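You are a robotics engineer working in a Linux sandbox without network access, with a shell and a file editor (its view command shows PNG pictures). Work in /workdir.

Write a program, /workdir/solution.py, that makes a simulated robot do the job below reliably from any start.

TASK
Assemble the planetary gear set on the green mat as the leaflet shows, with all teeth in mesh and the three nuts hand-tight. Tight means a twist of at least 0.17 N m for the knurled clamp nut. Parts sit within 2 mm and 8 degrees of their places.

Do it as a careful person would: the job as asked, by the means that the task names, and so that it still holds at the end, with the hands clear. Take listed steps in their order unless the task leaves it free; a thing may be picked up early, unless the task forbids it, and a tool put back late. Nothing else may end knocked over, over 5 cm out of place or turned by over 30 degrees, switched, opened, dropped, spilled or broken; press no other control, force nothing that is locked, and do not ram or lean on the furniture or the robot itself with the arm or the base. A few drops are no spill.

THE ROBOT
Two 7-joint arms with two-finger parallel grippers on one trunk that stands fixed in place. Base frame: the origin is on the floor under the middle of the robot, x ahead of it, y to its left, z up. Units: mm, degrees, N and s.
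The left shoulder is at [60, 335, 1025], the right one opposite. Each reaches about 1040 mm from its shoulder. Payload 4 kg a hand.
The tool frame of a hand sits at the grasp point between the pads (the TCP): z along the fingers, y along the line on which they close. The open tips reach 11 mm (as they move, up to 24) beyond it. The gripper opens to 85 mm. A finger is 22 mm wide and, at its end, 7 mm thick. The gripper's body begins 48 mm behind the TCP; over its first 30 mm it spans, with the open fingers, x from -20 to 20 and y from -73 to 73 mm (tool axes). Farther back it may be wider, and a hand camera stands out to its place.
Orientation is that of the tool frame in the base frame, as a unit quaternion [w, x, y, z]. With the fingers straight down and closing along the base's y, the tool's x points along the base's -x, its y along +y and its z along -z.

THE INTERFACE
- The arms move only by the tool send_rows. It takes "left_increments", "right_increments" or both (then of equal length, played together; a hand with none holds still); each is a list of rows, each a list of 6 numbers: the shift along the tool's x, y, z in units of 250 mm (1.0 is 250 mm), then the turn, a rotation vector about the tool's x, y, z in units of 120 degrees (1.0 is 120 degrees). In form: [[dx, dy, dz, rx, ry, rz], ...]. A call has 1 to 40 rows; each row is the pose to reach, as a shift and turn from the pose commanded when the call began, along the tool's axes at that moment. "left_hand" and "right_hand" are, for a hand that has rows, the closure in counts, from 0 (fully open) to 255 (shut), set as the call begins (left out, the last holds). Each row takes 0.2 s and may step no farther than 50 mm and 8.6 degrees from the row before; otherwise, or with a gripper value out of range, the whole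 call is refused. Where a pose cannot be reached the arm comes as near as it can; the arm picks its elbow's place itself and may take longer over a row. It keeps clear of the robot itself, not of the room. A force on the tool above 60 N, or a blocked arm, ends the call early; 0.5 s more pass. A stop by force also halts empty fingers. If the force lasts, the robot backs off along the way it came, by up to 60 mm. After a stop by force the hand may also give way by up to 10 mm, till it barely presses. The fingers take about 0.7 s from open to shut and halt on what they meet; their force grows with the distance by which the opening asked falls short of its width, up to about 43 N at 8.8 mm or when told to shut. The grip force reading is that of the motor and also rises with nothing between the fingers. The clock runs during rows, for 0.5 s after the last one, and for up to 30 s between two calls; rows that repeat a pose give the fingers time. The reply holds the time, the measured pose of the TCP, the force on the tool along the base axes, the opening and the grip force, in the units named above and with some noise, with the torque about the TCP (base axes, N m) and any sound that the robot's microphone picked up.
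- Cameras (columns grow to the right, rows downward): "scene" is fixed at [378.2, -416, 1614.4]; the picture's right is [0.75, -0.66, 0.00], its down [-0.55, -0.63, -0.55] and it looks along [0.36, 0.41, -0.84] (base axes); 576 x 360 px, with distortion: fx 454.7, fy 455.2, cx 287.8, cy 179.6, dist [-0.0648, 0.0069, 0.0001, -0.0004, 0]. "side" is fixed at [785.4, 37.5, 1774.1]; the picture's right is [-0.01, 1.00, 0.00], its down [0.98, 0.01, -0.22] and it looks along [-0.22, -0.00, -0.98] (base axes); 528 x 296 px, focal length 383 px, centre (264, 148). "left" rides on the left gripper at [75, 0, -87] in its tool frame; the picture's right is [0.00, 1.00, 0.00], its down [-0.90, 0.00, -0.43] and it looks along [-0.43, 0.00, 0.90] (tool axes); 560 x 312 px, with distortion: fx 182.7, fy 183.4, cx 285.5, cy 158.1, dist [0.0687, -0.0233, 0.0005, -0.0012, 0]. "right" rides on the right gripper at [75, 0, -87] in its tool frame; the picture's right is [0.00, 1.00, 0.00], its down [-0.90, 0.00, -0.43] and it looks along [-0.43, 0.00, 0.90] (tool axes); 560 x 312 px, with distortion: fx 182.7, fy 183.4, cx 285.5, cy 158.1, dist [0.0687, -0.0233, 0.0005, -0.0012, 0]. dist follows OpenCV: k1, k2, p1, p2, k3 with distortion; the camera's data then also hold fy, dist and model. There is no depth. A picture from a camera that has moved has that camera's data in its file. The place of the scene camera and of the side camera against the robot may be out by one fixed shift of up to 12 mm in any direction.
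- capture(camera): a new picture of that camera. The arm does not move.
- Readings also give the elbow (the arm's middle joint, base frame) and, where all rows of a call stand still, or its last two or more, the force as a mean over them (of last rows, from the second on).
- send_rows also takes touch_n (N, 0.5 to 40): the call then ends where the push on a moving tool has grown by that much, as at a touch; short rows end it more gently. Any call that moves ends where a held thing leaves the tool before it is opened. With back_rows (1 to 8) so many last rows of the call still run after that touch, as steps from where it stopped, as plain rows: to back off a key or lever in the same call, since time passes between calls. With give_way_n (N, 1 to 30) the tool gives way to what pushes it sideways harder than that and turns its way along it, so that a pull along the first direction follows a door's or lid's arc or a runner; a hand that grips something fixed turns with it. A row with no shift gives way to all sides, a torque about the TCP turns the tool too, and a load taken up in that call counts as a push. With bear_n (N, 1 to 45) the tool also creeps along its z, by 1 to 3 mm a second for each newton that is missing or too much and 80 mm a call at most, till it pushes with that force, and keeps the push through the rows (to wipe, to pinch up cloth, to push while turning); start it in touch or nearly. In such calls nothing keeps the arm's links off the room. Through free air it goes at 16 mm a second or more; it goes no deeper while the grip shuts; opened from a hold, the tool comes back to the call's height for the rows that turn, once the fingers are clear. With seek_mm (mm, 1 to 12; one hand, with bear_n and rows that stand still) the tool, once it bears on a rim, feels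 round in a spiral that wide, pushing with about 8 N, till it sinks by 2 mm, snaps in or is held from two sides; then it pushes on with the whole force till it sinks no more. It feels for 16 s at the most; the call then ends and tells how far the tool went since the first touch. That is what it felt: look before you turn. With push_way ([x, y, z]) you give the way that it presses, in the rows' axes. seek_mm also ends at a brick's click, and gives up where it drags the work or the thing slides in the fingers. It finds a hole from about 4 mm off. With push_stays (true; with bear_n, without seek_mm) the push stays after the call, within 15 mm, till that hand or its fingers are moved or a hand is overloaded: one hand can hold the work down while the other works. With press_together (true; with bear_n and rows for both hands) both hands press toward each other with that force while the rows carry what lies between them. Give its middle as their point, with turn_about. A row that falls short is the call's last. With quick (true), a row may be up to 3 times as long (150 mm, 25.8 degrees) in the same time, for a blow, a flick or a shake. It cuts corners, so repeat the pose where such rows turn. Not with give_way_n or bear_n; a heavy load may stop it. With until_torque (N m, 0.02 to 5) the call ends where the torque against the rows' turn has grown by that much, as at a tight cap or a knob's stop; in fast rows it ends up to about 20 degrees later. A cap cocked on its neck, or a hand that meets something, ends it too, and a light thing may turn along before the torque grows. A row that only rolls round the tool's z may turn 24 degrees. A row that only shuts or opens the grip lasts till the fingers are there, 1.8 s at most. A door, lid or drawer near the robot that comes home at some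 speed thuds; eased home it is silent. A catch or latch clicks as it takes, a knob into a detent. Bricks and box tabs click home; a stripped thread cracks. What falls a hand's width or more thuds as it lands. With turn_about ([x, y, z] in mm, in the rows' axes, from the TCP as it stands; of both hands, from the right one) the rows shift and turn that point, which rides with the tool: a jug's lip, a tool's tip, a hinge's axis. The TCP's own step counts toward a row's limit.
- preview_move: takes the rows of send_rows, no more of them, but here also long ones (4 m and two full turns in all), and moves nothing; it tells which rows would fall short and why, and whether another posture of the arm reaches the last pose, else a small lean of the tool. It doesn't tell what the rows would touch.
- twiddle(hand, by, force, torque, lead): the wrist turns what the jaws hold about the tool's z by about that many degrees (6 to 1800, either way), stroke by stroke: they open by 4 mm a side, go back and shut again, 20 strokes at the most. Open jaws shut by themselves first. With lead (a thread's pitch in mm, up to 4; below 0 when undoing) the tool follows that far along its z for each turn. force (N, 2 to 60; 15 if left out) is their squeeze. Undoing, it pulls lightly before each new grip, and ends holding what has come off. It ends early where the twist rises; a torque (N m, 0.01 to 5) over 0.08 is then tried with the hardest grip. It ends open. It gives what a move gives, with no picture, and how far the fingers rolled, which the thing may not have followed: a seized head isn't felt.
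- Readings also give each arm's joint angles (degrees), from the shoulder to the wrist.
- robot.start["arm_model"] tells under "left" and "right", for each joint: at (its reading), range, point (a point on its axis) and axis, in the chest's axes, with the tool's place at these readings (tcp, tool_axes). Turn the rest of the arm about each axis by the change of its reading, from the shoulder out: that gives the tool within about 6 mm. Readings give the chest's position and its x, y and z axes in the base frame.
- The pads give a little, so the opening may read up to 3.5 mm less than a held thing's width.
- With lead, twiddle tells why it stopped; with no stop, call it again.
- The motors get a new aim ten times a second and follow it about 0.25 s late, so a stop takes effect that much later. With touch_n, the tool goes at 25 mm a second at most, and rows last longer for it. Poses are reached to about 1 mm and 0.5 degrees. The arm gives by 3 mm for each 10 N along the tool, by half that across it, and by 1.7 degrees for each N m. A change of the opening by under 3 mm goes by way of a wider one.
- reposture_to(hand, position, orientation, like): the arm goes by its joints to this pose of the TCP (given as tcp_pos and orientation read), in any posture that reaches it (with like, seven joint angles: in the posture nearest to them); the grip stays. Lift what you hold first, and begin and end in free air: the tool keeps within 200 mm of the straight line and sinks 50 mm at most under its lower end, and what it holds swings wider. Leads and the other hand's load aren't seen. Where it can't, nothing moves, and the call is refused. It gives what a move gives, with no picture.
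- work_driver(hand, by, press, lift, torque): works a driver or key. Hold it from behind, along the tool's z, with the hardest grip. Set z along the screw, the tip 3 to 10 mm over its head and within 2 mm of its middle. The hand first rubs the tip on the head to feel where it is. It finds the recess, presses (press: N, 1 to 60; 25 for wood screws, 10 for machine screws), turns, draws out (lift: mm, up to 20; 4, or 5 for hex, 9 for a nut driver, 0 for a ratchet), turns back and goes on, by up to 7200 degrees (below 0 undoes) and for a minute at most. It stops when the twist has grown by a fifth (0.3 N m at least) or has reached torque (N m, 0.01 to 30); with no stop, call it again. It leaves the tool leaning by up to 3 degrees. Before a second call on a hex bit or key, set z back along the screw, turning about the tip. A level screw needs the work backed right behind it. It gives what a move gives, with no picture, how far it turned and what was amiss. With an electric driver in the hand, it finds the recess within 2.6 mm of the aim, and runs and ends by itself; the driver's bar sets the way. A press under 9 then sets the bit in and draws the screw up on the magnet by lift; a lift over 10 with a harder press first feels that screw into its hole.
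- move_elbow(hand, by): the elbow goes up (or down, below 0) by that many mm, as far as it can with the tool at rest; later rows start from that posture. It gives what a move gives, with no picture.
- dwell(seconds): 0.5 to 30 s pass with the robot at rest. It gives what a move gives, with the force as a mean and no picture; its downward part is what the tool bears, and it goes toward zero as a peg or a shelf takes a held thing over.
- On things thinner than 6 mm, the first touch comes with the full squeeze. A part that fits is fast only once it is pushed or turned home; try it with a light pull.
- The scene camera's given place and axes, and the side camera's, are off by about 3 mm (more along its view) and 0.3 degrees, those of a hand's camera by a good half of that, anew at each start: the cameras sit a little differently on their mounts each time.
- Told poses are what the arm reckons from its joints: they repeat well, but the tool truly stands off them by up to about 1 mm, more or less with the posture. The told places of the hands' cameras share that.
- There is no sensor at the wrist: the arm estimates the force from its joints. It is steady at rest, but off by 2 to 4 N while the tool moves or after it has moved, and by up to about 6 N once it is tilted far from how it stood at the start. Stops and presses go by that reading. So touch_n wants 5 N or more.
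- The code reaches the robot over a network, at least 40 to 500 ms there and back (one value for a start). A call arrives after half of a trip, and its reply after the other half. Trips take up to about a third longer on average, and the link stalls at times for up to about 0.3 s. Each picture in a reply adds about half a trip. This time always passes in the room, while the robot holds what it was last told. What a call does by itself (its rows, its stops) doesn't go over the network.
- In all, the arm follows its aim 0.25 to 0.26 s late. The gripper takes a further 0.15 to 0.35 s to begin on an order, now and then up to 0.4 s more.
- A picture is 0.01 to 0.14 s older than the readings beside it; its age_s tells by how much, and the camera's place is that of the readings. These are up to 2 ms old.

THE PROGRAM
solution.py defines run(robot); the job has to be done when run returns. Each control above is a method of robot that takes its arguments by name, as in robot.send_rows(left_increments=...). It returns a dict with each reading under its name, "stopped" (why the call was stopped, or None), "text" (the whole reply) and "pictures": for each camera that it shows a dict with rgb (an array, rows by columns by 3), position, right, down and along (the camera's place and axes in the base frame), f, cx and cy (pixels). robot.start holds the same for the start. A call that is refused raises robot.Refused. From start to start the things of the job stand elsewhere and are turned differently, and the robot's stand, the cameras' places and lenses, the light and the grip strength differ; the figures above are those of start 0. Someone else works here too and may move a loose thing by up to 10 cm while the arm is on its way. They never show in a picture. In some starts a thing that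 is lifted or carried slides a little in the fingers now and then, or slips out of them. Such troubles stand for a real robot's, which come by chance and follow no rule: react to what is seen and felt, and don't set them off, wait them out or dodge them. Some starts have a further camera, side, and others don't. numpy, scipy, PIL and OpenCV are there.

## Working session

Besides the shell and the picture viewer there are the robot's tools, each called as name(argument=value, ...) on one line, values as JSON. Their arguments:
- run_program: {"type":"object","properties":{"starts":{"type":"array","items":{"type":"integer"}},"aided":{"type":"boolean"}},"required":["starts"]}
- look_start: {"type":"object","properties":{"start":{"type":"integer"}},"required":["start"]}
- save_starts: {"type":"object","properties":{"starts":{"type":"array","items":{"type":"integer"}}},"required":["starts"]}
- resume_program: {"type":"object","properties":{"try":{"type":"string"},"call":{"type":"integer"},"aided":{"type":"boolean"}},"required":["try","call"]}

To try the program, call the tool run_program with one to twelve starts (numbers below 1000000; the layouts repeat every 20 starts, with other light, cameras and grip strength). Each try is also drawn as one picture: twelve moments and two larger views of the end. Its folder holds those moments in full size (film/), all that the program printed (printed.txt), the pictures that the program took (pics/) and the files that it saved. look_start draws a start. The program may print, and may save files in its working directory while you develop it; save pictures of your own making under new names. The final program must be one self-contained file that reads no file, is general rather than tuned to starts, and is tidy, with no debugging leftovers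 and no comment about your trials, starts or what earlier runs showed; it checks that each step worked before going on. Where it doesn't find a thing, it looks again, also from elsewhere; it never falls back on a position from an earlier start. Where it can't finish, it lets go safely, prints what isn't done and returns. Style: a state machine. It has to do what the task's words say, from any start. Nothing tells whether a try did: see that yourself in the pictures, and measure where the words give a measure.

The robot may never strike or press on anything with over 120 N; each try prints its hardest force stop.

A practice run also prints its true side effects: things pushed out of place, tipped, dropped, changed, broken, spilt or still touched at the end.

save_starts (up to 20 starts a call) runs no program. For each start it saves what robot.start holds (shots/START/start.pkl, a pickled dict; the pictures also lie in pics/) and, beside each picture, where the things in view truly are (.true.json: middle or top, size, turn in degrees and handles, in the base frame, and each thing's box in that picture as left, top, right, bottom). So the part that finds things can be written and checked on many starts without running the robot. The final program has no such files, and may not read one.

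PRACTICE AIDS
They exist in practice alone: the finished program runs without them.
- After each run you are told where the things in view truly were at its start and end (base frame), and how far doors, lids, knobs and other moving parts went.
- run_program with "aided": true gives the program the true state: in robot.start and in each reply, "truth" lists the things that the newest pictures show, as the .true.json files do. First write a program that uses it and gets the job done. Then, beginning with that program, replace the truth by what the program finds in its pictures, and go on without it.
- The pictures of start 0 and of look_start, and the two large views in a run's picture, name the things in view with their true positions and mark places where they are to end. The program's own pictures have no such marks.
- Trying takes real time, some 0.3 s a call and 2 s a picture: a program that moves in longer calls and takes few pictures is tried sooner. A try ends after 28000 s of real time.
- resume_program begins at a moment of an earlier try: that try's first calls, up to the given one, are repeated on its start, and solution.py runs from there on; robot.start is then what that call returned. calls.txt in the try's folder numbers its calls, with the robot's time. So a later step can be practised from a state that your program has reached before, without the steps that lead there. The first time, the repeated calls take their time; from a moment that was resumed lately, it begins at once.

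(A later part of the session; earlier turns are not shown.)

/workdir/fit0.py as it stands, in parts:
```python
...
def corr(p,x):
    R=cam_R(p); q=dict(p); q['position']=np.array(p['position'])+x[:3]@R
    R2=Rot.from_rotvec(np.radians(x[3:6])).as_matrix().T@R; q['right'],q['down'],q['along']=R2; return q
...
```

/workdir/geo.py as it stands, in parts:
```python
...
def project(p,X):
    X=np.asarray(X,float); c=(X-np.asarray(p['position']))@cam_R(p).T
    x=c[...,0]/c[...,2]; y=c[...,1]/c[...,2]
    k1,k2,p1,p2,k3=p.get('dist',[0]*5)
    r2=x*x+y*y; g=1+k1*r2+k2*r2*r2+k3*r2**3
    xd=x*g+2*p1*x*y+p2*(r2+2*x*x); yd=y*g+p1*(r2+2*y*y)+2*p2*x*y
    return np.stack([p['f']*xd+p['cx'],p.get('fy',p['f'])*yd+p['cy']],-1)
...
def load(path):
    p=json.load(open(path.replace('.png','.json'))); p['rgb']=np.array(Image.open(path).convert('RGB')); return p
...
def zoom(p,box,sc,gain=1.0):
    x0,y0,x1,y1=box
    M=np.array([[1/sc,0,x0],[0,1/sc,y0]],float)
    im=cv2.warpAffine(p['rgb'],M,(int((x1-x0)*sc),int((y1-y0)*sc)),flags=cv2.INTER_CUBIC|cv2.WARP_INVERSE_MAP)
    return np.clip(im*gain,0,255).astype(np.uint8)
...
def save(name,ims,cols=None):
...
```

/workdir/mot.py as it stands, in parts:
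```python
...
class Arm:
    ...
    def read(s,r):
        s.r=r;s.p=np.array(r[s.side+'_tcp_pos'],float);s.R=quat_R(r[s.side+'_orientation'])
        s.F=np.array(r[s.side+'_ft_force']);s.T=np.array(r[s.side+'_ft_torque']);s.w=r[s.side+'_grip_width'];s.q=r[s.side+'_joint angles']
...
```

run_program(starts=[8,13,2,9,31], aided=true)

```text
start 8: the program ran to its end; ended at 137 s after 102 calls; force stops 0; side effects: none; picture: runs/008_start8/film.png
truly, at the start (base frame, mm): toothed ring gear middle [620.0, 225.0, 737.0], turned -128.0 degrees; planet pin middle [645.0, -95.0, 755.0], turned 137.0 degrees; bronze planet bush middle [590.0, -205.0, 742.0], turned -108.0 degrees; planet gear middle [656.0, -170.0, 742.0], turned 52.0 degrees; planet pin middle [695.0, -95.0, 755.0], turned -13.0 degrees; bronze planet bush middle [568.0, -154.0, 742.0], turned 93.0 degrees; planet gear middle [638.0, -293.0, 742.0], turned -26.0 degrees; planet pin middle [745.0, -95.0, 755.0], turned 85.0 degrees; bronze planet bush middle [596.0, -11.0, 742.0], turned -156.0 degrees; planet gear middle [792.0, -152.0, 742.0], turned 164.0 degrees; sun gear shaft middle [545.0, 351.0, 757.0], turned 43.0 degrees; carrier top plate middle [766.0, 208.0, 739.0], turned -164.0 degrees; sun shaft bearing middle [725.0, -294.0, 736.0], turned -174.0 degrees; knurled clamp nut middle [723.0, 381.0, 743.0], turned -24.0 degrees; knurled clamp nut middle [633.0, 357.0, 743.0], turned -9.0 degrees; knurled clamp nut middle [790.0, 327.0, 743.0], turned -6.0 degrees
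truly, at the end (base frame, mm): toothed ring gear middle [620.0, 225.0, 737.0], turned -128.0 degrees; planet pin middle [645.0, -95.0, 755.0], turned 137.0 degrees; bronze planet bush middle [590.0, -205.0, 742.0], turned -108.0 degrees; planet gear middle [656.0, -170.0, 742.0], turned 52.0 degrees; planet pin middle [695.0, -95.0, 755.0], turned -13.0 degrees; bronze planet bush middle [568.0, -154.0, 742.0], turned 93.0 degrees; planet gear middle [638.0, -293.0, 742.0], turned -26.0 degrees; planet pin middle [745.0, -95.0, 755.0], turned 85.0 degrees; bronze planet bush middle [596.0, -11.0, 742.0], turned -156.0 degrees; planet gear middle [792.0, -152.0, 742.0], turned 164.0 degrees; sun gear shaft middle [545.0, 351.0, 757.0], turned 43.0 degrees; carrier top plate middle [766.0, 208.0, 739.0], turned -164.0 degrees; sun shaft bearing middle [672.0, -333.0, 736.0], turned -175.0 degrees; knurled clamp nut middle [723.0, 381.0, 743.0], turned -24.0 degrees; knurled clamp nut middle [633.0, 357.0, 743.0], turned -9.0 degrees; knurled clamp nut middle [790.0, 327.0, 743.0], turned -6.0 degrees

start 13: the program ran to its end; ended at 159 s after 102 calls; force stops 0; side effects: none; picture: runs/008_start13/film.png
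truly, at the start (base frame, mm): toothed ring gear middle [611.0, 225.0, 737.0], turned -126.0 degrees; planet pin middle [645.0, -95.0, 755.0], turned 137.0 degrees; bronze planet bush middle [548.0, -193.0, 742.0], turned -142.0 degrees; planet gear middle [631.0, -172.0, 742.0], turned 82.0 degrees; planet pin middle [695.0, -95.0, 755.0], turned -13.0 degrees; bronze planet bush middle [626.0, -308.0, 742.0], turned 146.0 degrees; planet gear middle [712.0, -297.0, 742.0], turned -3.0 degrees; planet pin middle [745.0, -95.0, 755.0], turned 85.0 degrees; bronze planet bush middle [537.0, 21.0, 742.0], turned -134.0 degrees; planet gear middle [698.0, -185.0, 742.0], turned 149.0 degrees; sun gear shaft middle [596.0, 352.0, 757.0], turned 80.0 degrees; carrier top plate middle [766.0, 208.0, 739.0], turned -164.0 degrees; sun shaft bearing middle [921.0, -231.0, 736.0], turned -134.0 degrees; knurled clamp nut middle [543.0, 354.0, 743.0], turned 28.0 degrees; knurled clamp nut middle [715.0, 360.0, 743.0], turned -22.0 degrees; knurled clamp nut middle [662.0, 362.0, 743.0], turned 2.0 degrees
truly, at the end (base frame, mm): toothed ring gear middle [611.0, 225.0, 737.0], turned -126.0 degrees; planet pin middle [645.0, -95.0, 755.0], turned 137.0 degrees; bronze planet bush middle [548.0, -193.0, 742.0], turned -142.0 degrees; planet gear middle [631.0, -172.0, 742.0], turned 82.0 degrees; planet pin middle [695.0, -95.0, 755.0], turned -13.0 degrees; bronze planet bush middle [626.0, -308.0, 742.0], turned 146.0 degrees; planet gear middle [712.0, -297.0, 742.0], turned -3.0 degrees; planet pin middle [745.0, -95.0, 755.0], turned 85.0 degrees; bronze planet bush middle [537.0, 21.0, 742.0], turned -134.0 degrees; planet gear middle [698.0, -185.0, 742.0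], turned 149.0 degrees; sun gear shaft middle [596.0, 352.0, 757.0], turned 80.0 degrees; carrier top plate middle [766.0, 208.0, 739.0], turned -164.0 degrees; sun shaft bearing middle [921.0, -231.0, 736.0], turned -134.0 degrees; knurled clamp nut middle [543.0, 354.0, 743.0], turned 28.0 degrees; knurled clamp nut middle [715.0, 360.0, 743.0], turned -22.0 degrees; knurled clamp nut middle [662.0, 362.0, 743.0], turned 2.0 degrees

start 2: the program ran to its end; ended at 166 s after 102 calls; force stops 0; side effects: none; picture: runs/008_start2/film.png
truly, at the start (base frame, mm): toothed ring gear middle [620.0, 225.0, 737.0], turned -128.0 degrees; planet pin middle [645.0, -95.0, 755.0], turned 137.0 degrees; bronze planet bush middle [568.0, -163.0, 742.0], turned -124.0 degrees; planet gear middle [663.0, -185.0, 742.0], turned 66.0 degrees; planet pin middle [695.0, -95.0, 755.0], turned -13.0 degrees; bronze planet bush middle [586.0, -247.0, 742.0], turned 106.0 degrees; planet gear middle [665.0, -270.0, 742.0], turned -7.0 degrees; planet pin middle [745.0, -95.0, 755.0], turned 85.0 degrees; bronze planet bush middle [535.0, 42.0, 742.0], turned -139.0 degrees; planet gear middle [747.0, -176.0, 742.0], turned 125.0 degrees; sun gear shaft middle [640.0, 401.0, 757.0], turned 35.0 degrees; carrier top plate middle [770.0, 211.0, 739.0], turned -163.0 degrees; sun shaft bearing middle [789.0, -278.0, 736.0], turned 179.0 degrees; knurled clamp nut middle [597.0, 346.0, 743.0], turned 10.0 degrees; knurled clamp nut middle [704.0, 345.0, 743.0], turned -23.0 degrees; knurled clamp nut middle [904.0, 341.0, 743.0], turned 1.0 degrees
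truly, at the end (base frame, mm): toothed ring gear middle [620.0, 225.0, 737.0], turned -128.0 degrees; planet pin middle [645.0, -95.0, 755.0], turned 137.0 degrees; bronze planet bush middle [568.0, -163.0, 742.0], turned -124.0 degrees; planet gear middle [663.0, -185.0, 742.0], turned 66.0 degrees; planet pin middle [695.0, -95.0, 755.0], turned -13.0 degrees; bronze planet bush middle [586.0, -247.0, 742.0], turned 106.0 degrees; planet gear middle [665.0, -270.0, 742.0], turned -7.0 degrees; planet pin middle [745.0, -95.0, 755.0], turned 85.0 degrees; bronze planet bush middle [535.0, 42.0, 742.0], turned -139.0 degrees; planet gear middle [747.0, -176.0, 742.0], turned 125.0 degrees; sun gear shaft middle [640.0, 401.0, 757.0], turned 35.0 degrees; carrier top plate middle [770.0, 211.0, 739.0], turned -163.0 degrees; sun shaft bearing middle [789.0, -278.0, 736.0], turned 179.0 degrees; knurled clamp nut middle [597.0, 346.0, 743.0], turned 10.0 degrees; knurled clamp nut middle [704.0, 345.0, 743.0], turned -23.0 degrees; knurled clamp nut middle [904.0, 341.0, 743.0], turned 1.0 degrees

start 9: the program ran to its end; ended at 162 s after 102 calls; force stops 0; side effects: none; picture: runs/008_start9/film.png
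truly, at the start (base frame, mm): toothed ring gear middle [620.0, 225.0, 737.0], turned -128.0 degrees; planet pin middle [645.0, -95.0, 755.0], turned 137.0 degrees; bronze planet bush middle [579.0, -206.0, 742.0], turned -97.0 degrees; planet gear middle [683.0, -182.0, 742.0], turned 27.0 degrees; planet pin middle [695.0, -95.0, 755.0], turned -13.0 degrees; bronze planet bush middle [531.0, -221.0, 742.0], turned 127.0 degrees; planet gear middle [689.0, -305.0, 742.0], turned -25.0 degrees; planet pin middle [745.0, -95.0, 755.0], turned 85.0 degrees; bronze planet bush middle [596.0, -70.0, 742.0], turned -165.0 degrees; planet gear middle [768.0, -188.0, 742.0], turned 162.0 degrees; sun gear shaft middle [650.0, 409.0, 757.0], turned 57.0 degrees; carrier top plate middle [766.0, 208.0, 739.0], turned -164.0 degrees; sun shaft bearing middle [776.0, -302.0, 736.0], turned 151.0 degrees; knurled clamp nut middle [653.0, 347.0, 743.0], turned -13.0 degrees; knurled clamp nut middle [714.0, 357.0, 743.0], turned -8.0 degrees; knurled clamp nut middle [830.0, 362.0, 743.0], turned 1.0 degrees
truly, at the end (base frame, mm): toothed ring gear middle [620.0, 225.0, 737.0], turned -128.0 degrees; planet pin middle [645.0, -95.0, 755.0], turned 137.0 degrees; bronze planet bush middle [579.0, -206.0, 742.0], turned -97.0 degrees; planet gear middle [683.0, -182.0, 742.0], turned 27.0 degrees; bronze planet bush middle [531.0, -221.0, 742.0], turned 127.0 degrees; planet gear middle [689.0, -305.0, 742.0], turned -25.0 degrees; bronze planet bush middle [596.0, -70.0, 742.0], turned -165.0 degrees; planet gear middle [768.0, -188.0, 742.0], turned 162.0 degrees; sun gear shaft middle [650.0, 409.0, 757.0], turned 57.0 degrees; carrier top plate middle [766.0, 208.0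, 739.0], turned -164.0 degrees; sun shaft bearing middle [776.0, -302.0, 736.0], turned 151.0 degrees; knurled clamp nut middle [653.0, 347.0, 743.0], turned -13.0 degrees; knurled clamp nut middle [714.0, 357.0, 743.0], turned -8.0 degrees; knurled clamp nut middle [830.0, 362.0, 743.0], turned 1.0 degrees; yellow port plug middle [585.0, -410.0, 738.0], turned -90.0 degrees; bronze thrust ring middle [579.0, 479.0, 734.0], turned -36.0 degrees

start 31: the program ran to its end; ended at 174 s after 102 calls; force stops 0; side effects: none; picture: runs/008_start31/film.png
truly, at the start (base frame, mm): toothed ring gear middle [620.0, 225.0, 737.0], turned -128.0 degrees; planet pin middle [645.0, -95.0, 755.0], turned 137.0 degrees; bronze planet bush middle [586.0, -182.0, 742.0], turned -118.0 degrees; planet gear middle [669.0, -175.0, 742.0], turned 21.0 degrees; planet pin middle [695.0, -95.0, 755.0], turned -13.0 degrees; bronze planet bush middle [555.0, -246.0, 742.0], turned 114.0 degrees; planet gear middle [712.0, -268.0, 742.0], turned -38.0 degrees; planet pin middle [745.0, -95.0, 755.0], turned 85.0 degrees; bronze planet bush middle [571.0, -67.0, 742.0], turned -146.0 degrees; planet gear middle [755.0, -155.0, 742.0], turned 149.0 degrees; sun gear shaft middle [577.0, 383.0, 757.0], turned 31.0 degrees; carrier top plate middle [759.0, 202.0, 739.0], turned 179.0 degrees; sun shaft bearing middle [844.0, -285.0, 736.0], turned 162.0 degrees; knurled clamp nut middle [698.0, 366.0, 743.0], turned 16.0 degrees; knurled clamp nut middle [727.0, 320.0, 743.0], turned 5.0 degrees; knurled clamp nut middle [776.0, 383.0, 743.0], turned 22.0 degrees
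truly, at the end (base frame, mm): toothed ring gear middle [620.0, 225.0, 737.0], turned -128.0 degrees; planet pin middle [645.0, -95.0, 755.0], turned 137.0 degrees; bronze planet bush middle [586.0, -182.0, 742.0], turned -118.0 degrees; planet gear middle [669.0, -175.0, 742.0], turned 21.0 degrees; planet pin middle [695.0, -95.0, 755.0], turned -13.0 degrees; bronze planet bush middle [555.0, -246.0, 742.0], turned 114.0 degrees; planet gear middle [712.0, -268.0, 742.0], turned -38.0 degrees; planet pin middle [745.0, -95.0, 755.0], turned 85.0 degrees; bronze planet bush middle [571.0, -67.0, 742.0], turned -146.0 degrees; planet gear middle [755.0, -155.0, 742.0], turned 149.0 degrees; sun gear shaft middle [577.0, 383.0, 757.0], turned 31.0 degrees; carrier top plate middle [759.0, 202.0, 739.0], turned 179.0 degrees; sun shaft bearing middle [844.0, -285.0, 736.0], turned 162.0 degrees; knurled clamp nut middle [698.0, 366.0, 743.0], turned 16.0 degrees; knurled clamp nut middle [727.0, 320.0, 743.0], turned 5.0 degrees; knurled clamp nut middle [776.0, 383.0, 743.0], turned 22.0 degrees
```

```bash
cd /workdir; ls runs; python3 - <<'EOF'
from geo import *
import glob
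ims=[];sv=[]
for f in sorted(glob.glob('runs/008*/data.pkl')):
    T,D=pickle.load(open(f,'rb')); seen=set()
    for p in D:
        if p['t'] and p['t']['name'] not in seen:
            seen.add(p['t']['name'])
            u,v=project(p,p['t']['centre']); h=36 if p['t']['size'][0]<50 else 100
            ims.append(zoom(p,(u-h,v-h,u+h,v+h),110/h,1.0))
    sv+=[p['rgb'] for p in D if p['tag']=='survey'][1:4]
save('v/b.png',ims,8); save('v/a.png',sv,3)
EOF
```

```text
002_start3
003_start0
004_start0
005_start0
005_start8
006_start0
007_start0
008_start13
008_start2
008_start31
008_start8
008_start9
```

View /workdir/v/b.png

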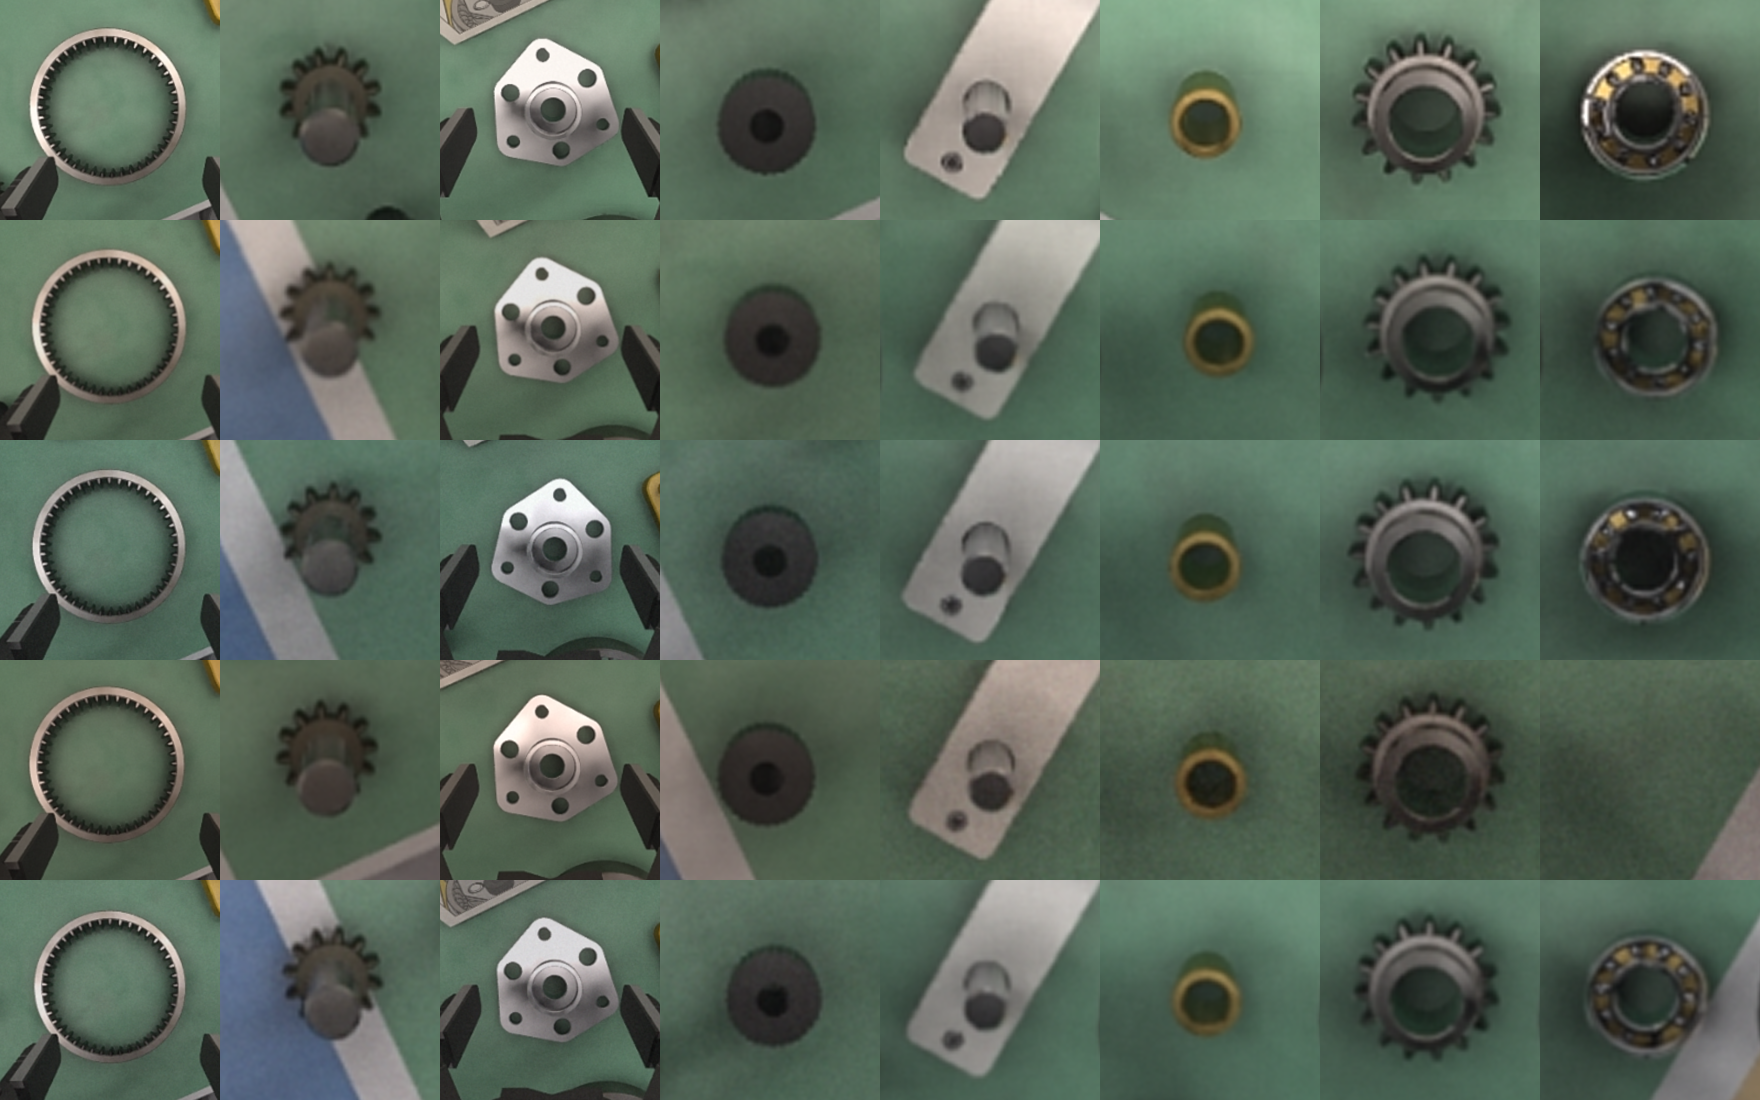

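View /workdir/v/a.png

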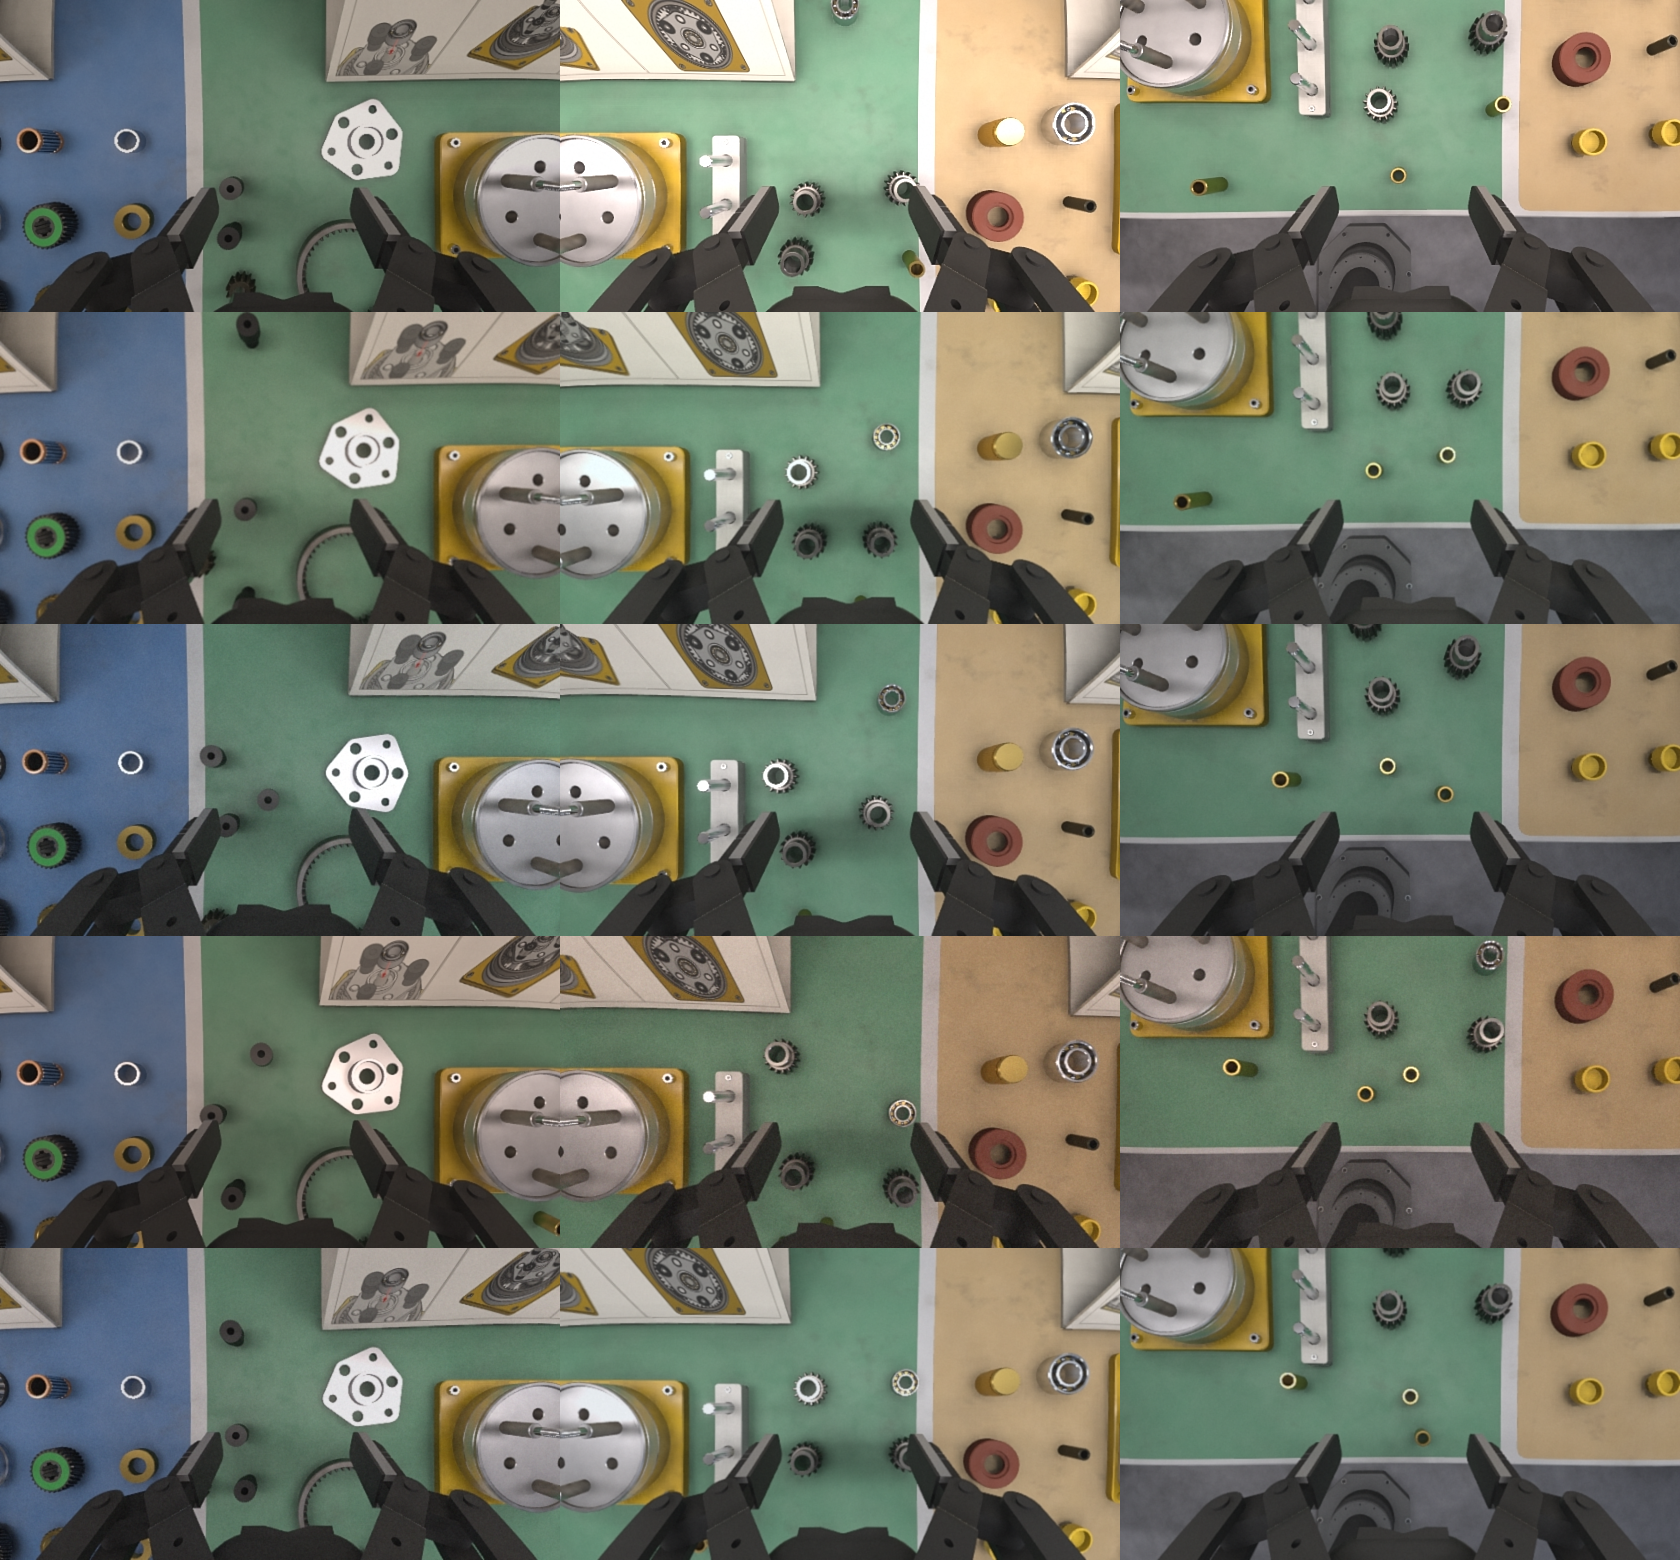

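```bash
cd /workdir; mkdir -p src; cat > src/a_view.py <<'EOF'
import cv2
import numpy as np
from scipy.ndimage import maximum_filter
from scipy.optimize import least_squares
from scipy.spatial.transform import Rotation

UP = np.array([0.0, 0.0, 1.0])


def rot(axis, degrees):
    return Rotation.from_euler(axis, degrees, degrees=True).as_matrix()


def heading(degrees, length=1.0):
    return length * np.array([np.cos(np.radians(degrees)), np.sin(np.radians(degrees)), 0.0])


def bearing_of(vector):
    return float(np.degrees(np.arctan2(vector[1], vector[0])))


def wrap(angle, period=360.0):
    return (angle + period / 2) % period - period / 2


def span(vector):
    """Horizontal length."""
    return float(np.hypot(vector[0], vector[1]))


# ---------------------------------------------------------------- pictures

CAMERA_AT = np.array([75.0, 0.0, -87.0])
CAMERA_AXES = np.array([[0, 1, 0], [-1, 0, 0], [0, 0, 1]]) @ rot("y", 25.5)


class View:
    """A picture of a hand camera; mount is the correction of its place and axes on the tool."""

    def __init__(self, picture, mount, opening):
        self.rgb = np.asarray(picture["rgb"], np.float32)
        self.focal = np.array([picture["f"], picture.get("fy", picture["f"])])
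        self.centre = np.array([picture["cx"], picture["cy"]])
        self.dist = picture.get("dist", np.zeros(5))
        self.opening = opening
        u, _, vt = np.linalg.svd([picture["right"], picture["down"], picture["along"]])
        self.tool = (u @ vt).T @ CAMERA_AXES
        self.tcp = np.asarray(picture["position"]) - self.tool @ CAMERA_AT
        self.remount(mount)
        smooth = cv2.GaussianBlur(self.rgb, (0, 0), 0.6)
        self.slopes = [cv2.Scharr(smooth, -1, *way, scale=1 / 32) for way in ((1, 0), (0, 1))]

    def remount(self, mount):
        self.eye = self.tcp + self.tool @ (CAMERA_AT + mount[:3])
        turn = Rotation.from_rotvec(mount[3:], degrees=True).as_matrix()
        self.axes = CAMERA_AXES @ (self.tool @ turn).T

    def project(self, points):
        local = (points - self.eye) @ self.axes.T
        depth = np.maximum(local[..., 2], 1.0)
        x, y = np.clip(local[..., 0] / depth, -1.9, 1.9), np.clip(local[..., 1] / depth, -1.2, 1.2)
        k1, k2, p1, p2, k3 = self.dist
        r2 = np.minimum(x * x + y * y, 3.2)
        gain = 1 + r2 * (k1 + r2 * (k2 + r2 * k3))
        bent = np.stack([x * gain + 2 * p1 * x * y + p2 * (r2 + 2 * x * x),
                         y * gain + 2 * p2 * x * y + p1 * (r2 + 2 * y * y)], -1)
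        return bent * self.focal + self.centre

    def inside(self, pixels):
        height, width = self.rgb.shape[:2]
        return (pixels > 2).all(-1) & (pixels < [width - 3, height - 3]).all(-1)

    @staticmethod
    def sample(image, pixels):
        pixels = np.asarray(pixels, np.float32)
        return cv2.remap(image, pixels[..., 0], pixels[..., 1], cv2.INTER_CUBIC,
                         borderMode=cv2.BORDER_REPLICATE)

    def colours(self, points):
        return self.sample(self.rgb, self.project(points).reshape(-1, points.shape[-2], 2))

    def edges(self, points, ahead, reach):
        """The strongest edge within reach pixels across each point of an outline."""
        pixels = self.project(points)
        along = self.project(ahead) - pixels
        normal = along[:, ::-1] * [1, -1] / (np.linalg.norm(along, axis=1, keepdims=True) + 1e-9)
        steps = np.arange(-reach, reach + 0.01, 0.1)
        track = pixels[:, None] + normal[:, None] * steps[:, None]
        gx, gy = (self.sample(slope, track) for slope in self.slopes)
        nx, ny = normal[:, 0, None, None], normal[:, 1, None, None]
        across = np.linalg.norm(gx * nx + gy * ny, axis=2)
        aslant = np.linalg.norm(gx * ny - gy * nx, axis=2)
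        peak = (across[:, 1:-1] >= across[:, :-2]) & (across[:, 1:-1] > across[:, 2:])
        merit = np.where(peak & (across > 1.5 * aslant)[:, 1:-1], across[:, 1:-1], 0)
        best = (merit * np.exp(-(steps[1:-1] / reach) ** 2)).argmax(1)
        found = (merit[np.arange(len(best)), best] > 3.0) & self.inside(pixels)
        return pixels + normal * steps[1:-1][best, None], normal, found


def circle(radius, z, at=(0.0, 0.0), pitch=1.2):
    """An outline: pairs of a point and of a point just ahead of it."""
    count = int(np.clip(2 * np.pi * radius / pitch, 16, 120))
    angle = np.linspace(0, 2 * np.pi, count, endpoint=False)[:, None] + [0, 0.01]
    return np.stack([at[0] + radius * np.cos(angle), at[1] + radius * np.sin(angle),
                     np.full_like(angle, z)], -1)


def segment(start, end, count):
    share = np.linspace(0, 1, count)[:, None, None] + np.array([0, 0.01])[:, None]
    return np.array(start) + share * (np.array(end) - start)


def posed(outline, pose):
    """An outline at a pose: x, y, z, yaw and, if given, the lean of its axis along x and y."""
    turn = rot("z", pose[3])
    if len(pose) > 4:
        turn = Rotation.from_rotvec([-pose[5], pose[4], 0], degrees=True).as_matrix() @ turn
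    return outline @ turn.T + pose[:3]


def misses(view, points, seen):
    pixels, normal, found = seen
    return ((view.project(points) - pixels) * normal).sum(1)[found]


def soften(errors, scale=0.35):
    """Errors in pixels, bent so that least squares disregards strays."""
    return np.sign(errors) * np.sqrt(np.log1p((errors / scale) ** 2))


def fit(view, outline, pose, slack, reaches=(2.5, 1.8, 1.3, 1.0)):
    """Lays an outline on the edges of a view. slack is how far each number of the pose may be
    out. Returns the pose and the share of the outline that has an edge under it."""
    prior, slack = np.array(pose, float), np.array(slack, float)
    free, pose = slack > 0, prior.copy()
    for reach in reaches:
        model = posed(outline, pose)
        seen = view.edges(model[:, 0], model[:, 1], reach)

        def errors(values):
            pose[free] = values
            off = misses(view, posed(outline[:, 0], pose), seen)
            return np.r_[soften(off, 0.35 * reach), 2 * (values - prior[free]) / slack[free]]

        pose[free] = least_squares(errors, pose[free], x_scale=1.0, max_nfev=12).x
    off = misses(view, posed(outline[:, 0], pose), seen)
    return pose, float((np.abs(off) < 0.5).sum() / len(outline))
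EOF
cat > dev.py <<'EOF'
import glob,pickle,json
from PIL import Image
for f in sorted(glob.glob('/workdir/src/[a-c]_*.py')): exec(compile(open(f).read(),f,'exec'))
np.set_printoptions(precision=2,suppress=True,linewidth=170)
def save(name,ims,cols=None):
    if isinstance(ims,np.ndarray): ims=[ims]
    cols=cols or len(ims); h=max(i.shape[0] for i in ims); w=max(i.shape[1] for i in ims)
    W=np.zeros((h*((len(ims)+cols-1)//cols),w*cols,3),np.uint8)
    for k,i in enumerate(ims):
        if i.ndim==2: i=np.dstack([i]*3)
        W[(k//cols)*h:(k//cols)*h+i.shape[0],(k%cols)*w:(k%cols)*w+i.shape[1]]=np.clip(i,0,255)
    Image.fromarray(W).save(name)
def crop(v,c,half,size=300,pts=(),gain=1.0,text=None):
    u=v.project(np.array(c,float)) if len(c)==3 else np.array(c,float); sc=size/2/half; o=u-half
    im=cv2.warpAffine(v.rgb,np.array([[1/sc,0,o[0]],[0,1/sc,o[1]]]),(size,size),flags=cv2.INTER_CUBIC|cv2.WARP_INVERSE_MAP)
    im=np.clip(im*gain,0,255).astype(np.uint8)
    for X,col in zip(pts,[(255,0,0),(0,255,255),(255,255,0),(255,0,255)]*5):
        X=np.asarray(X); X=X[:,0] if X.ndim==3 else X
        for a,b in (v.project(X)-o)*sc: cv2.circle(im,(int(round(a)),int(round(b))),1,col,-1)
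    if text: cv2.putText(im,text,(3,14),0,.45,(255,255,255),1)
    return im
def flat(v,c,half,res=.15):
    g=np.arange(-half,half,res);Y,X=np.meshgrid(g+c[1],g+c[0]);return v.colours(np.stack([X,Y,np.full_like(X,c[2])],-1))
def loadpic(path):
    p=json.load(open(path.replace('.png','.json'))); p['rgb']=np.array(Image.open(path).convert('RGB')); return p
DATA=['runs/007_start0/data.pkl']+sorted(glob.glob('runs/008*/data.pkl'))
EOF
cat > t1.py <<'EOF'
from dev import *
print(CAMERA_AXES)
HOUSING=np.concatenate([circle(6.3,0,heading(a,33.75)) for a in (0,120,240)]+[circle(65.9,5)]+[circle(5,-19.2,(i*60,j*68)) for i in(-1,1) for j in(-1,1)]
 +[segment((i*71.6,-62,-23.3),(i*71.6,62,-23.3),24) for i in(-1,1)]+[segment((-55,j*79.4,-23.3),(55,j*79.4,-23.3),24) for j in(-1,1)])
out={};ims=[];d=[]
for f in DATA:
    T,D=pickle.load(open(f,'rb'))
    for side in('left','right'):
        V=[View(p,np.zeros(6),p['w']) for p in D if p['tag']=='cal' and p['side']==side]
        d+=[np.r_[p['R'].T@(View(p,np.zeros(6),0).tcp-p['tcp']),Rotation.from_matrix(p['R'].T@View(p,np.zeros(6),0).tool).as_rotvec(degrees=True)] for p in D if p['side']==side]
        poses=[]
        for v in V:
            c=[fit(v,HOUSING,[705+a,40+b,765,0],[5,5,3,1],(3,2,1.3,1)) for a in(-2,2) for b in(-2,2)]
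            poses.append(max(c,key=lambda t:t[1]))
        seen=[v.edges(*posed(HOUSING,p[0]).transpose(1,0,2),1.0) for v,p in zip(V,poses)]
        def err(x):
            r=[x[:3]/3,x[3:6]/.3,[(x[8]-765)*10]]
            for v,s in zip(V,seen): v.remount(x[:6]); r.append(soften(misses(v,posed(HOUSING[:,0],x[6:]),s),sc))
            return np.concatenate(r)
        x=np.r_[np.zeros(6),705,40,765,0]
        for sc in (3,.35): x=least_squares(err,x).x
        err(x);print(f[5:16],side,x,np.array([p[1] for p in poses]))
        print('     ',*[fit(v,HOUSING,x[6:],[5,5,5,0],(1,1))[0][:3]-x[6:9] for v in V])
        out[f,side]=x
        v=V[2];F=np.concatenate([segment((11,j*42.5,11),(-11,j*42.5,11),10) for j in(-1,1)]+[segment((-11,j*42.5,11),(-11,j*42.5,-26),14) for j in(-1,1)])
        if len(ims)<8:
            for j in(-1,1): ims.append(crop(v,v.tcp+v.tool@[0,j*44,-3],34,420,[F@v.tool.T+v.tcp],2))
print(np.mean(d,0),np.std(d,0))
pickle.dump(out,open('cal.pkl','wb'));save('v/a.png',ims,4)
EOF
time python3 t1.py
```

```text
[[ 0.    1.    0.  ]
 [-0.9   0.   -0.43]
 [-0.43  0.    0.9 ]]
007_start0/ left [ -0.87   1.93   1.08   0.11  -0.41  -0.02 705.49  38.59 764.99  -0.11] [0.81 0.65 0.77 0.74 0.73]
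      [-0.12 -0.15  0.55] [-0.19  0.02 -0.1 ] [-0.08 -0.07 -0.16] [0.09 0.13 0.05] [ 0.17 -0.07 -0.01]
007_start0/ right [ -2.08   0.29  -1.06   0.05  -0.12  -0.12 705.99  39.09 765.    -0.01] [0.82 0.69 0.8  0.69 0.72]
      [-0.12 -0.03  0.42] [-0.12 -0.04 -0.44] [ 0.04 -0.3  -0.03] [-0.04  0.09  0.39] [0.24 0.15 0.18]
008_start13 left [ -1.22   0.96   1.23  -0.06  -0.22  -0.1  703.55  39.65 765.    -0.03] [0.71 0.63 0.74 0.74 0.68]
      [-0.2   0.05  0.58] [-0.    0.02  0.08] [ 0.08 -0.07 -0.2 ] [ 0.04 -0.02 -0.19] [0.02 0.06 0.12]
008_start13 right [ -1.05   1.2    0.37  -0.13  -0.1   -0.15 704.47  39.24 765.     0.08] [0.73 0.75 0.79 0.69 0.73]
      [-0.05 -0.07  0.19] [ 0.04 -0.09 -0.12] [ 0.15  0.03 -0.26] [-0.1  -0.03  0.17] [0.04 0.07 0.17]
008_start2/ left [ -0.06   0.16  -0.85  -0.14  -0.2    0.02 704.8   39.65 765.    -0.16] [0.68 0.65 0.76 0.74 0.68]
      [-0.13 -0.16  0.64] [-0.06  0.12  0.21] [ 0.04 -0.   -0.23] [ 0.06  0.   -0.04] [-0.04  0.01 -0.12]
008_start2/ right [  1.26  -0.96  -0.99  -0.07  -0.12   0.01 705.78  39.18 765.     0.03] [0.77 0.74 0.73 0.72 0.74]
      [ 0.1  -0.06  0.43] [-0.03 -0.   -0.08] [-0.04 -0.01 -0.33] [-0.04 -0.05  0.31] [ 0.08 -0.04  0.06]
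008_start31 left [ -1.43   0.72  -2.35  -0.03   0.01  -0.14 703.45  39.81 765.     0.03] [0.74 0.66 0.75 0.77 0.73]
      [-0.19  0.01  0.66] [ 0.04 -0.02 -0.14] [-0.01 -0.1  -0.32] [-0.02 -0.03  0.08] [0.04 0.08 0.14]
008_start31 right [ -0.89   0.09   1.54  -0.16  -0.17  -0.01 703.65  40.21 765.    -0.01] [0.81 0.74 0.79 0.73 0.7 ]
      [-0.05 -0.14  0.5 ] [0.09 0.02 0.02] [-0.16  0.12 -0.15] [ 0.01 -0.11 -0.04] [0.05 0.01 0.03]
008_start8/ left [ -1.14  -0.46  -0.28  -0.22  -0.44  -0.1  705.19  40.72 765.     0.02] [0.77 0.64 0.79 0.75 0.69]
      [-0.02  0.01  0.29] [0.01 0.12 0.21] [-0.2   0.09 -0.12] [ 0.03 -0.06 -0.09] [ 0.07 -0.03 -0.1 ]
008_start8/ right [ -0.94   0.01   0.72   0.15  -0.11  -0.2  704.97  39.55 765.     0.07] [0.8  0.72 0.79 0.71 0.74]
      [-0.06 -0.18  0.55] [-0.05 -0.05 -0.18] [-0.01 -0.06  0.  ] [-0.07  0.03  0.21] [0.17 0.07 0.02]
008_start9/ left [ -0.2   -0.47  -3.22  -0.11  -0.19   0.05 703.68  40.19 765.    -0.12] [0.72 0.65 0.75 0.77 0.67]
      [-0.07  0.    0.58] [-0.23 -0.    0.12] [ 0.11 -0.08 -0.3 ] [ 0.    0.16 -0.04] [ 0.15 -0.06  0.07]
008_start9/ right [  1.25   0.24  -2.99  -0.23  -0.17  -0.28 704.33  39.36 765.     0.07] [0.71 0.73 0.78 0.71 0.72]
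      [-0.06 -0.06  0.51] [ 0.05 -0.02 -0.21] [ 0.04 -0.03 -0.2 ] [-0.04 -0.04  0.22] [0.06 0.02 0.04]
[ 0.12  0.14 -0.51 -0.01 -0.    0.  ] [0.52 0.47 0.39 0.06 0.07 0.07]
real	0m15.380s
user	0m17.178s
sys	0m0.339s
```

View /workdir/v/a.png

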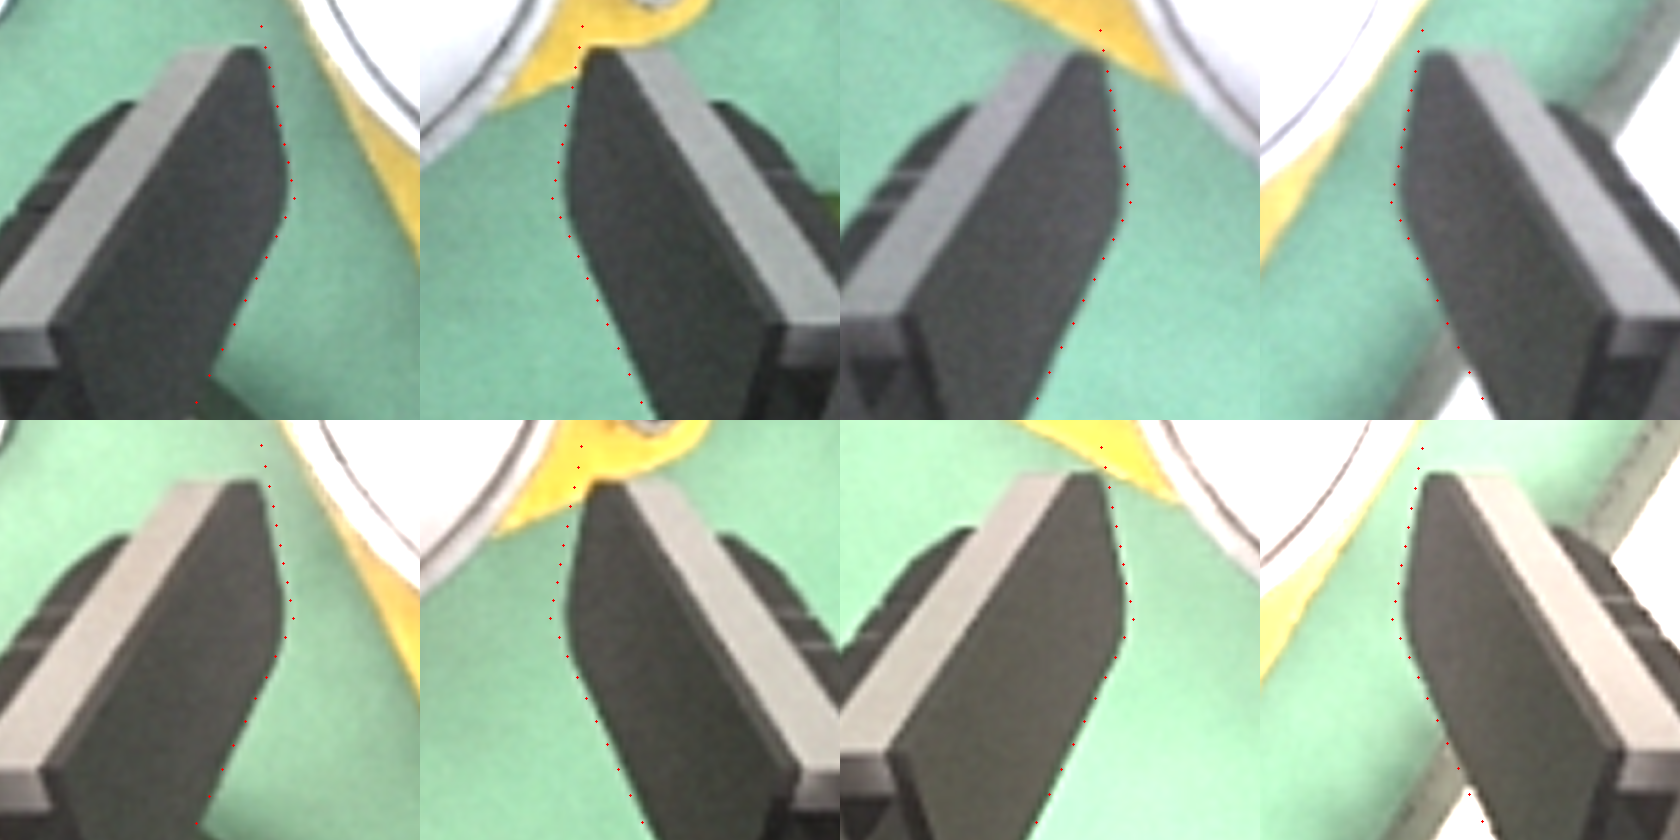

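```bash
cd /workdir; cat > t2.py <<'EOF'
from dev import *
for f in DATA[:3]:
    T,D=pickle.load(open(f,'rb'))
    for side in('left','right'):
        P=[p for p in D if p['side']==side]
        V=[View(p,np.zeros(6),0) for p in P]
        d=np.array([v.tcp-p['tcp'] for v,p in zip(V,P)]); e=np.array([v.tool.T@(v.tcp-p['tcp']) for v,p in zip(V,P)])
        print(f[5:16],side,'base',d.mean(0),d.std(0),'tool',e.mean(0),e.std(0))
        if f==DATA[1] and side=='left':
            for p,a,b in zip(P,d,e): print('   ',p['tag'][:6],a,b)
EOF
python3 t2.py
```

```text
007_start0/ left base [ 0.54 -0.61  0.31] [0.21 0.14 0.16] tool [ 0.61  0.35 -0.05] [0.41 0.38 0.17]
007_start0/ right base [ 0.66 -0.23  0.8 ] [0.21 0.22 0.18] tool [ 0.7   0.44 -0.56] [0.35 0.3  0.2 ]
008_start13 left base [-0.53 -0.35  0.33] [0.23 0.17 0.31] tool [-0.21  0.32 -0.43] [0.3  0.38 0.36]
    survey [-0.27 -0.36  0.57] [ 0.    0.36 -0.63]
    survey [-0.91 -0.39  1.16] [-0.33  0.39 -1.43]
    cal [-0.79 -0.06  0.45] [-0.5   0.39 -0.66]
    cal [-0.95 -0.7   0.17] [-0.81 -0.8  -0.34]
    cal [-0.54 -0.31  0.37] [-0.21  0.51 -0.47]
    cal [-0.2  -0.49  0.02] [ 0.48 -0.21 -0.01]
    cal [-0.53 -0.24  0.61] [-0.14  0.44 -0.7 ]
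    toothe [-0.34 -0.5   0.12] [-0.05  0.6  -0.14]
    sun ge [-0.52 -0.3   0.11] [-0.28  0.49 -0.22]
    carrie [-0.63 -0.07  0.02] [-0.5   0.33 -0.2 ]
    knurle [-0.29 -0.35  0.41] [ 0.03  0.44 -0.43]
    knurle [-0.45 -0.56  0.28] [-0.06  0.7  -0.32]
    knurle [-0.47 -0.29 -0.02] [-0.29  0.46 -0.09]
008_start13 right base [-0.18 -0.58  0.74] [0.19 0.18 0.24] tool [-0.05  0.34 -0.82] [0.23 0.37 0.24]
008_start2/ left base [ 0.65 -0.32  0.15] [0.14 0.23 0.2 ] tool [0.62 0.1  0.13] [0.34 0.32 0.14]
008_start2/ right base [ 0.57 -0.07  0.6 ] [0.18 0.18 0.18] tool [ 0.6   0.28 -0.39] [0.3  0.29 0.19]
```

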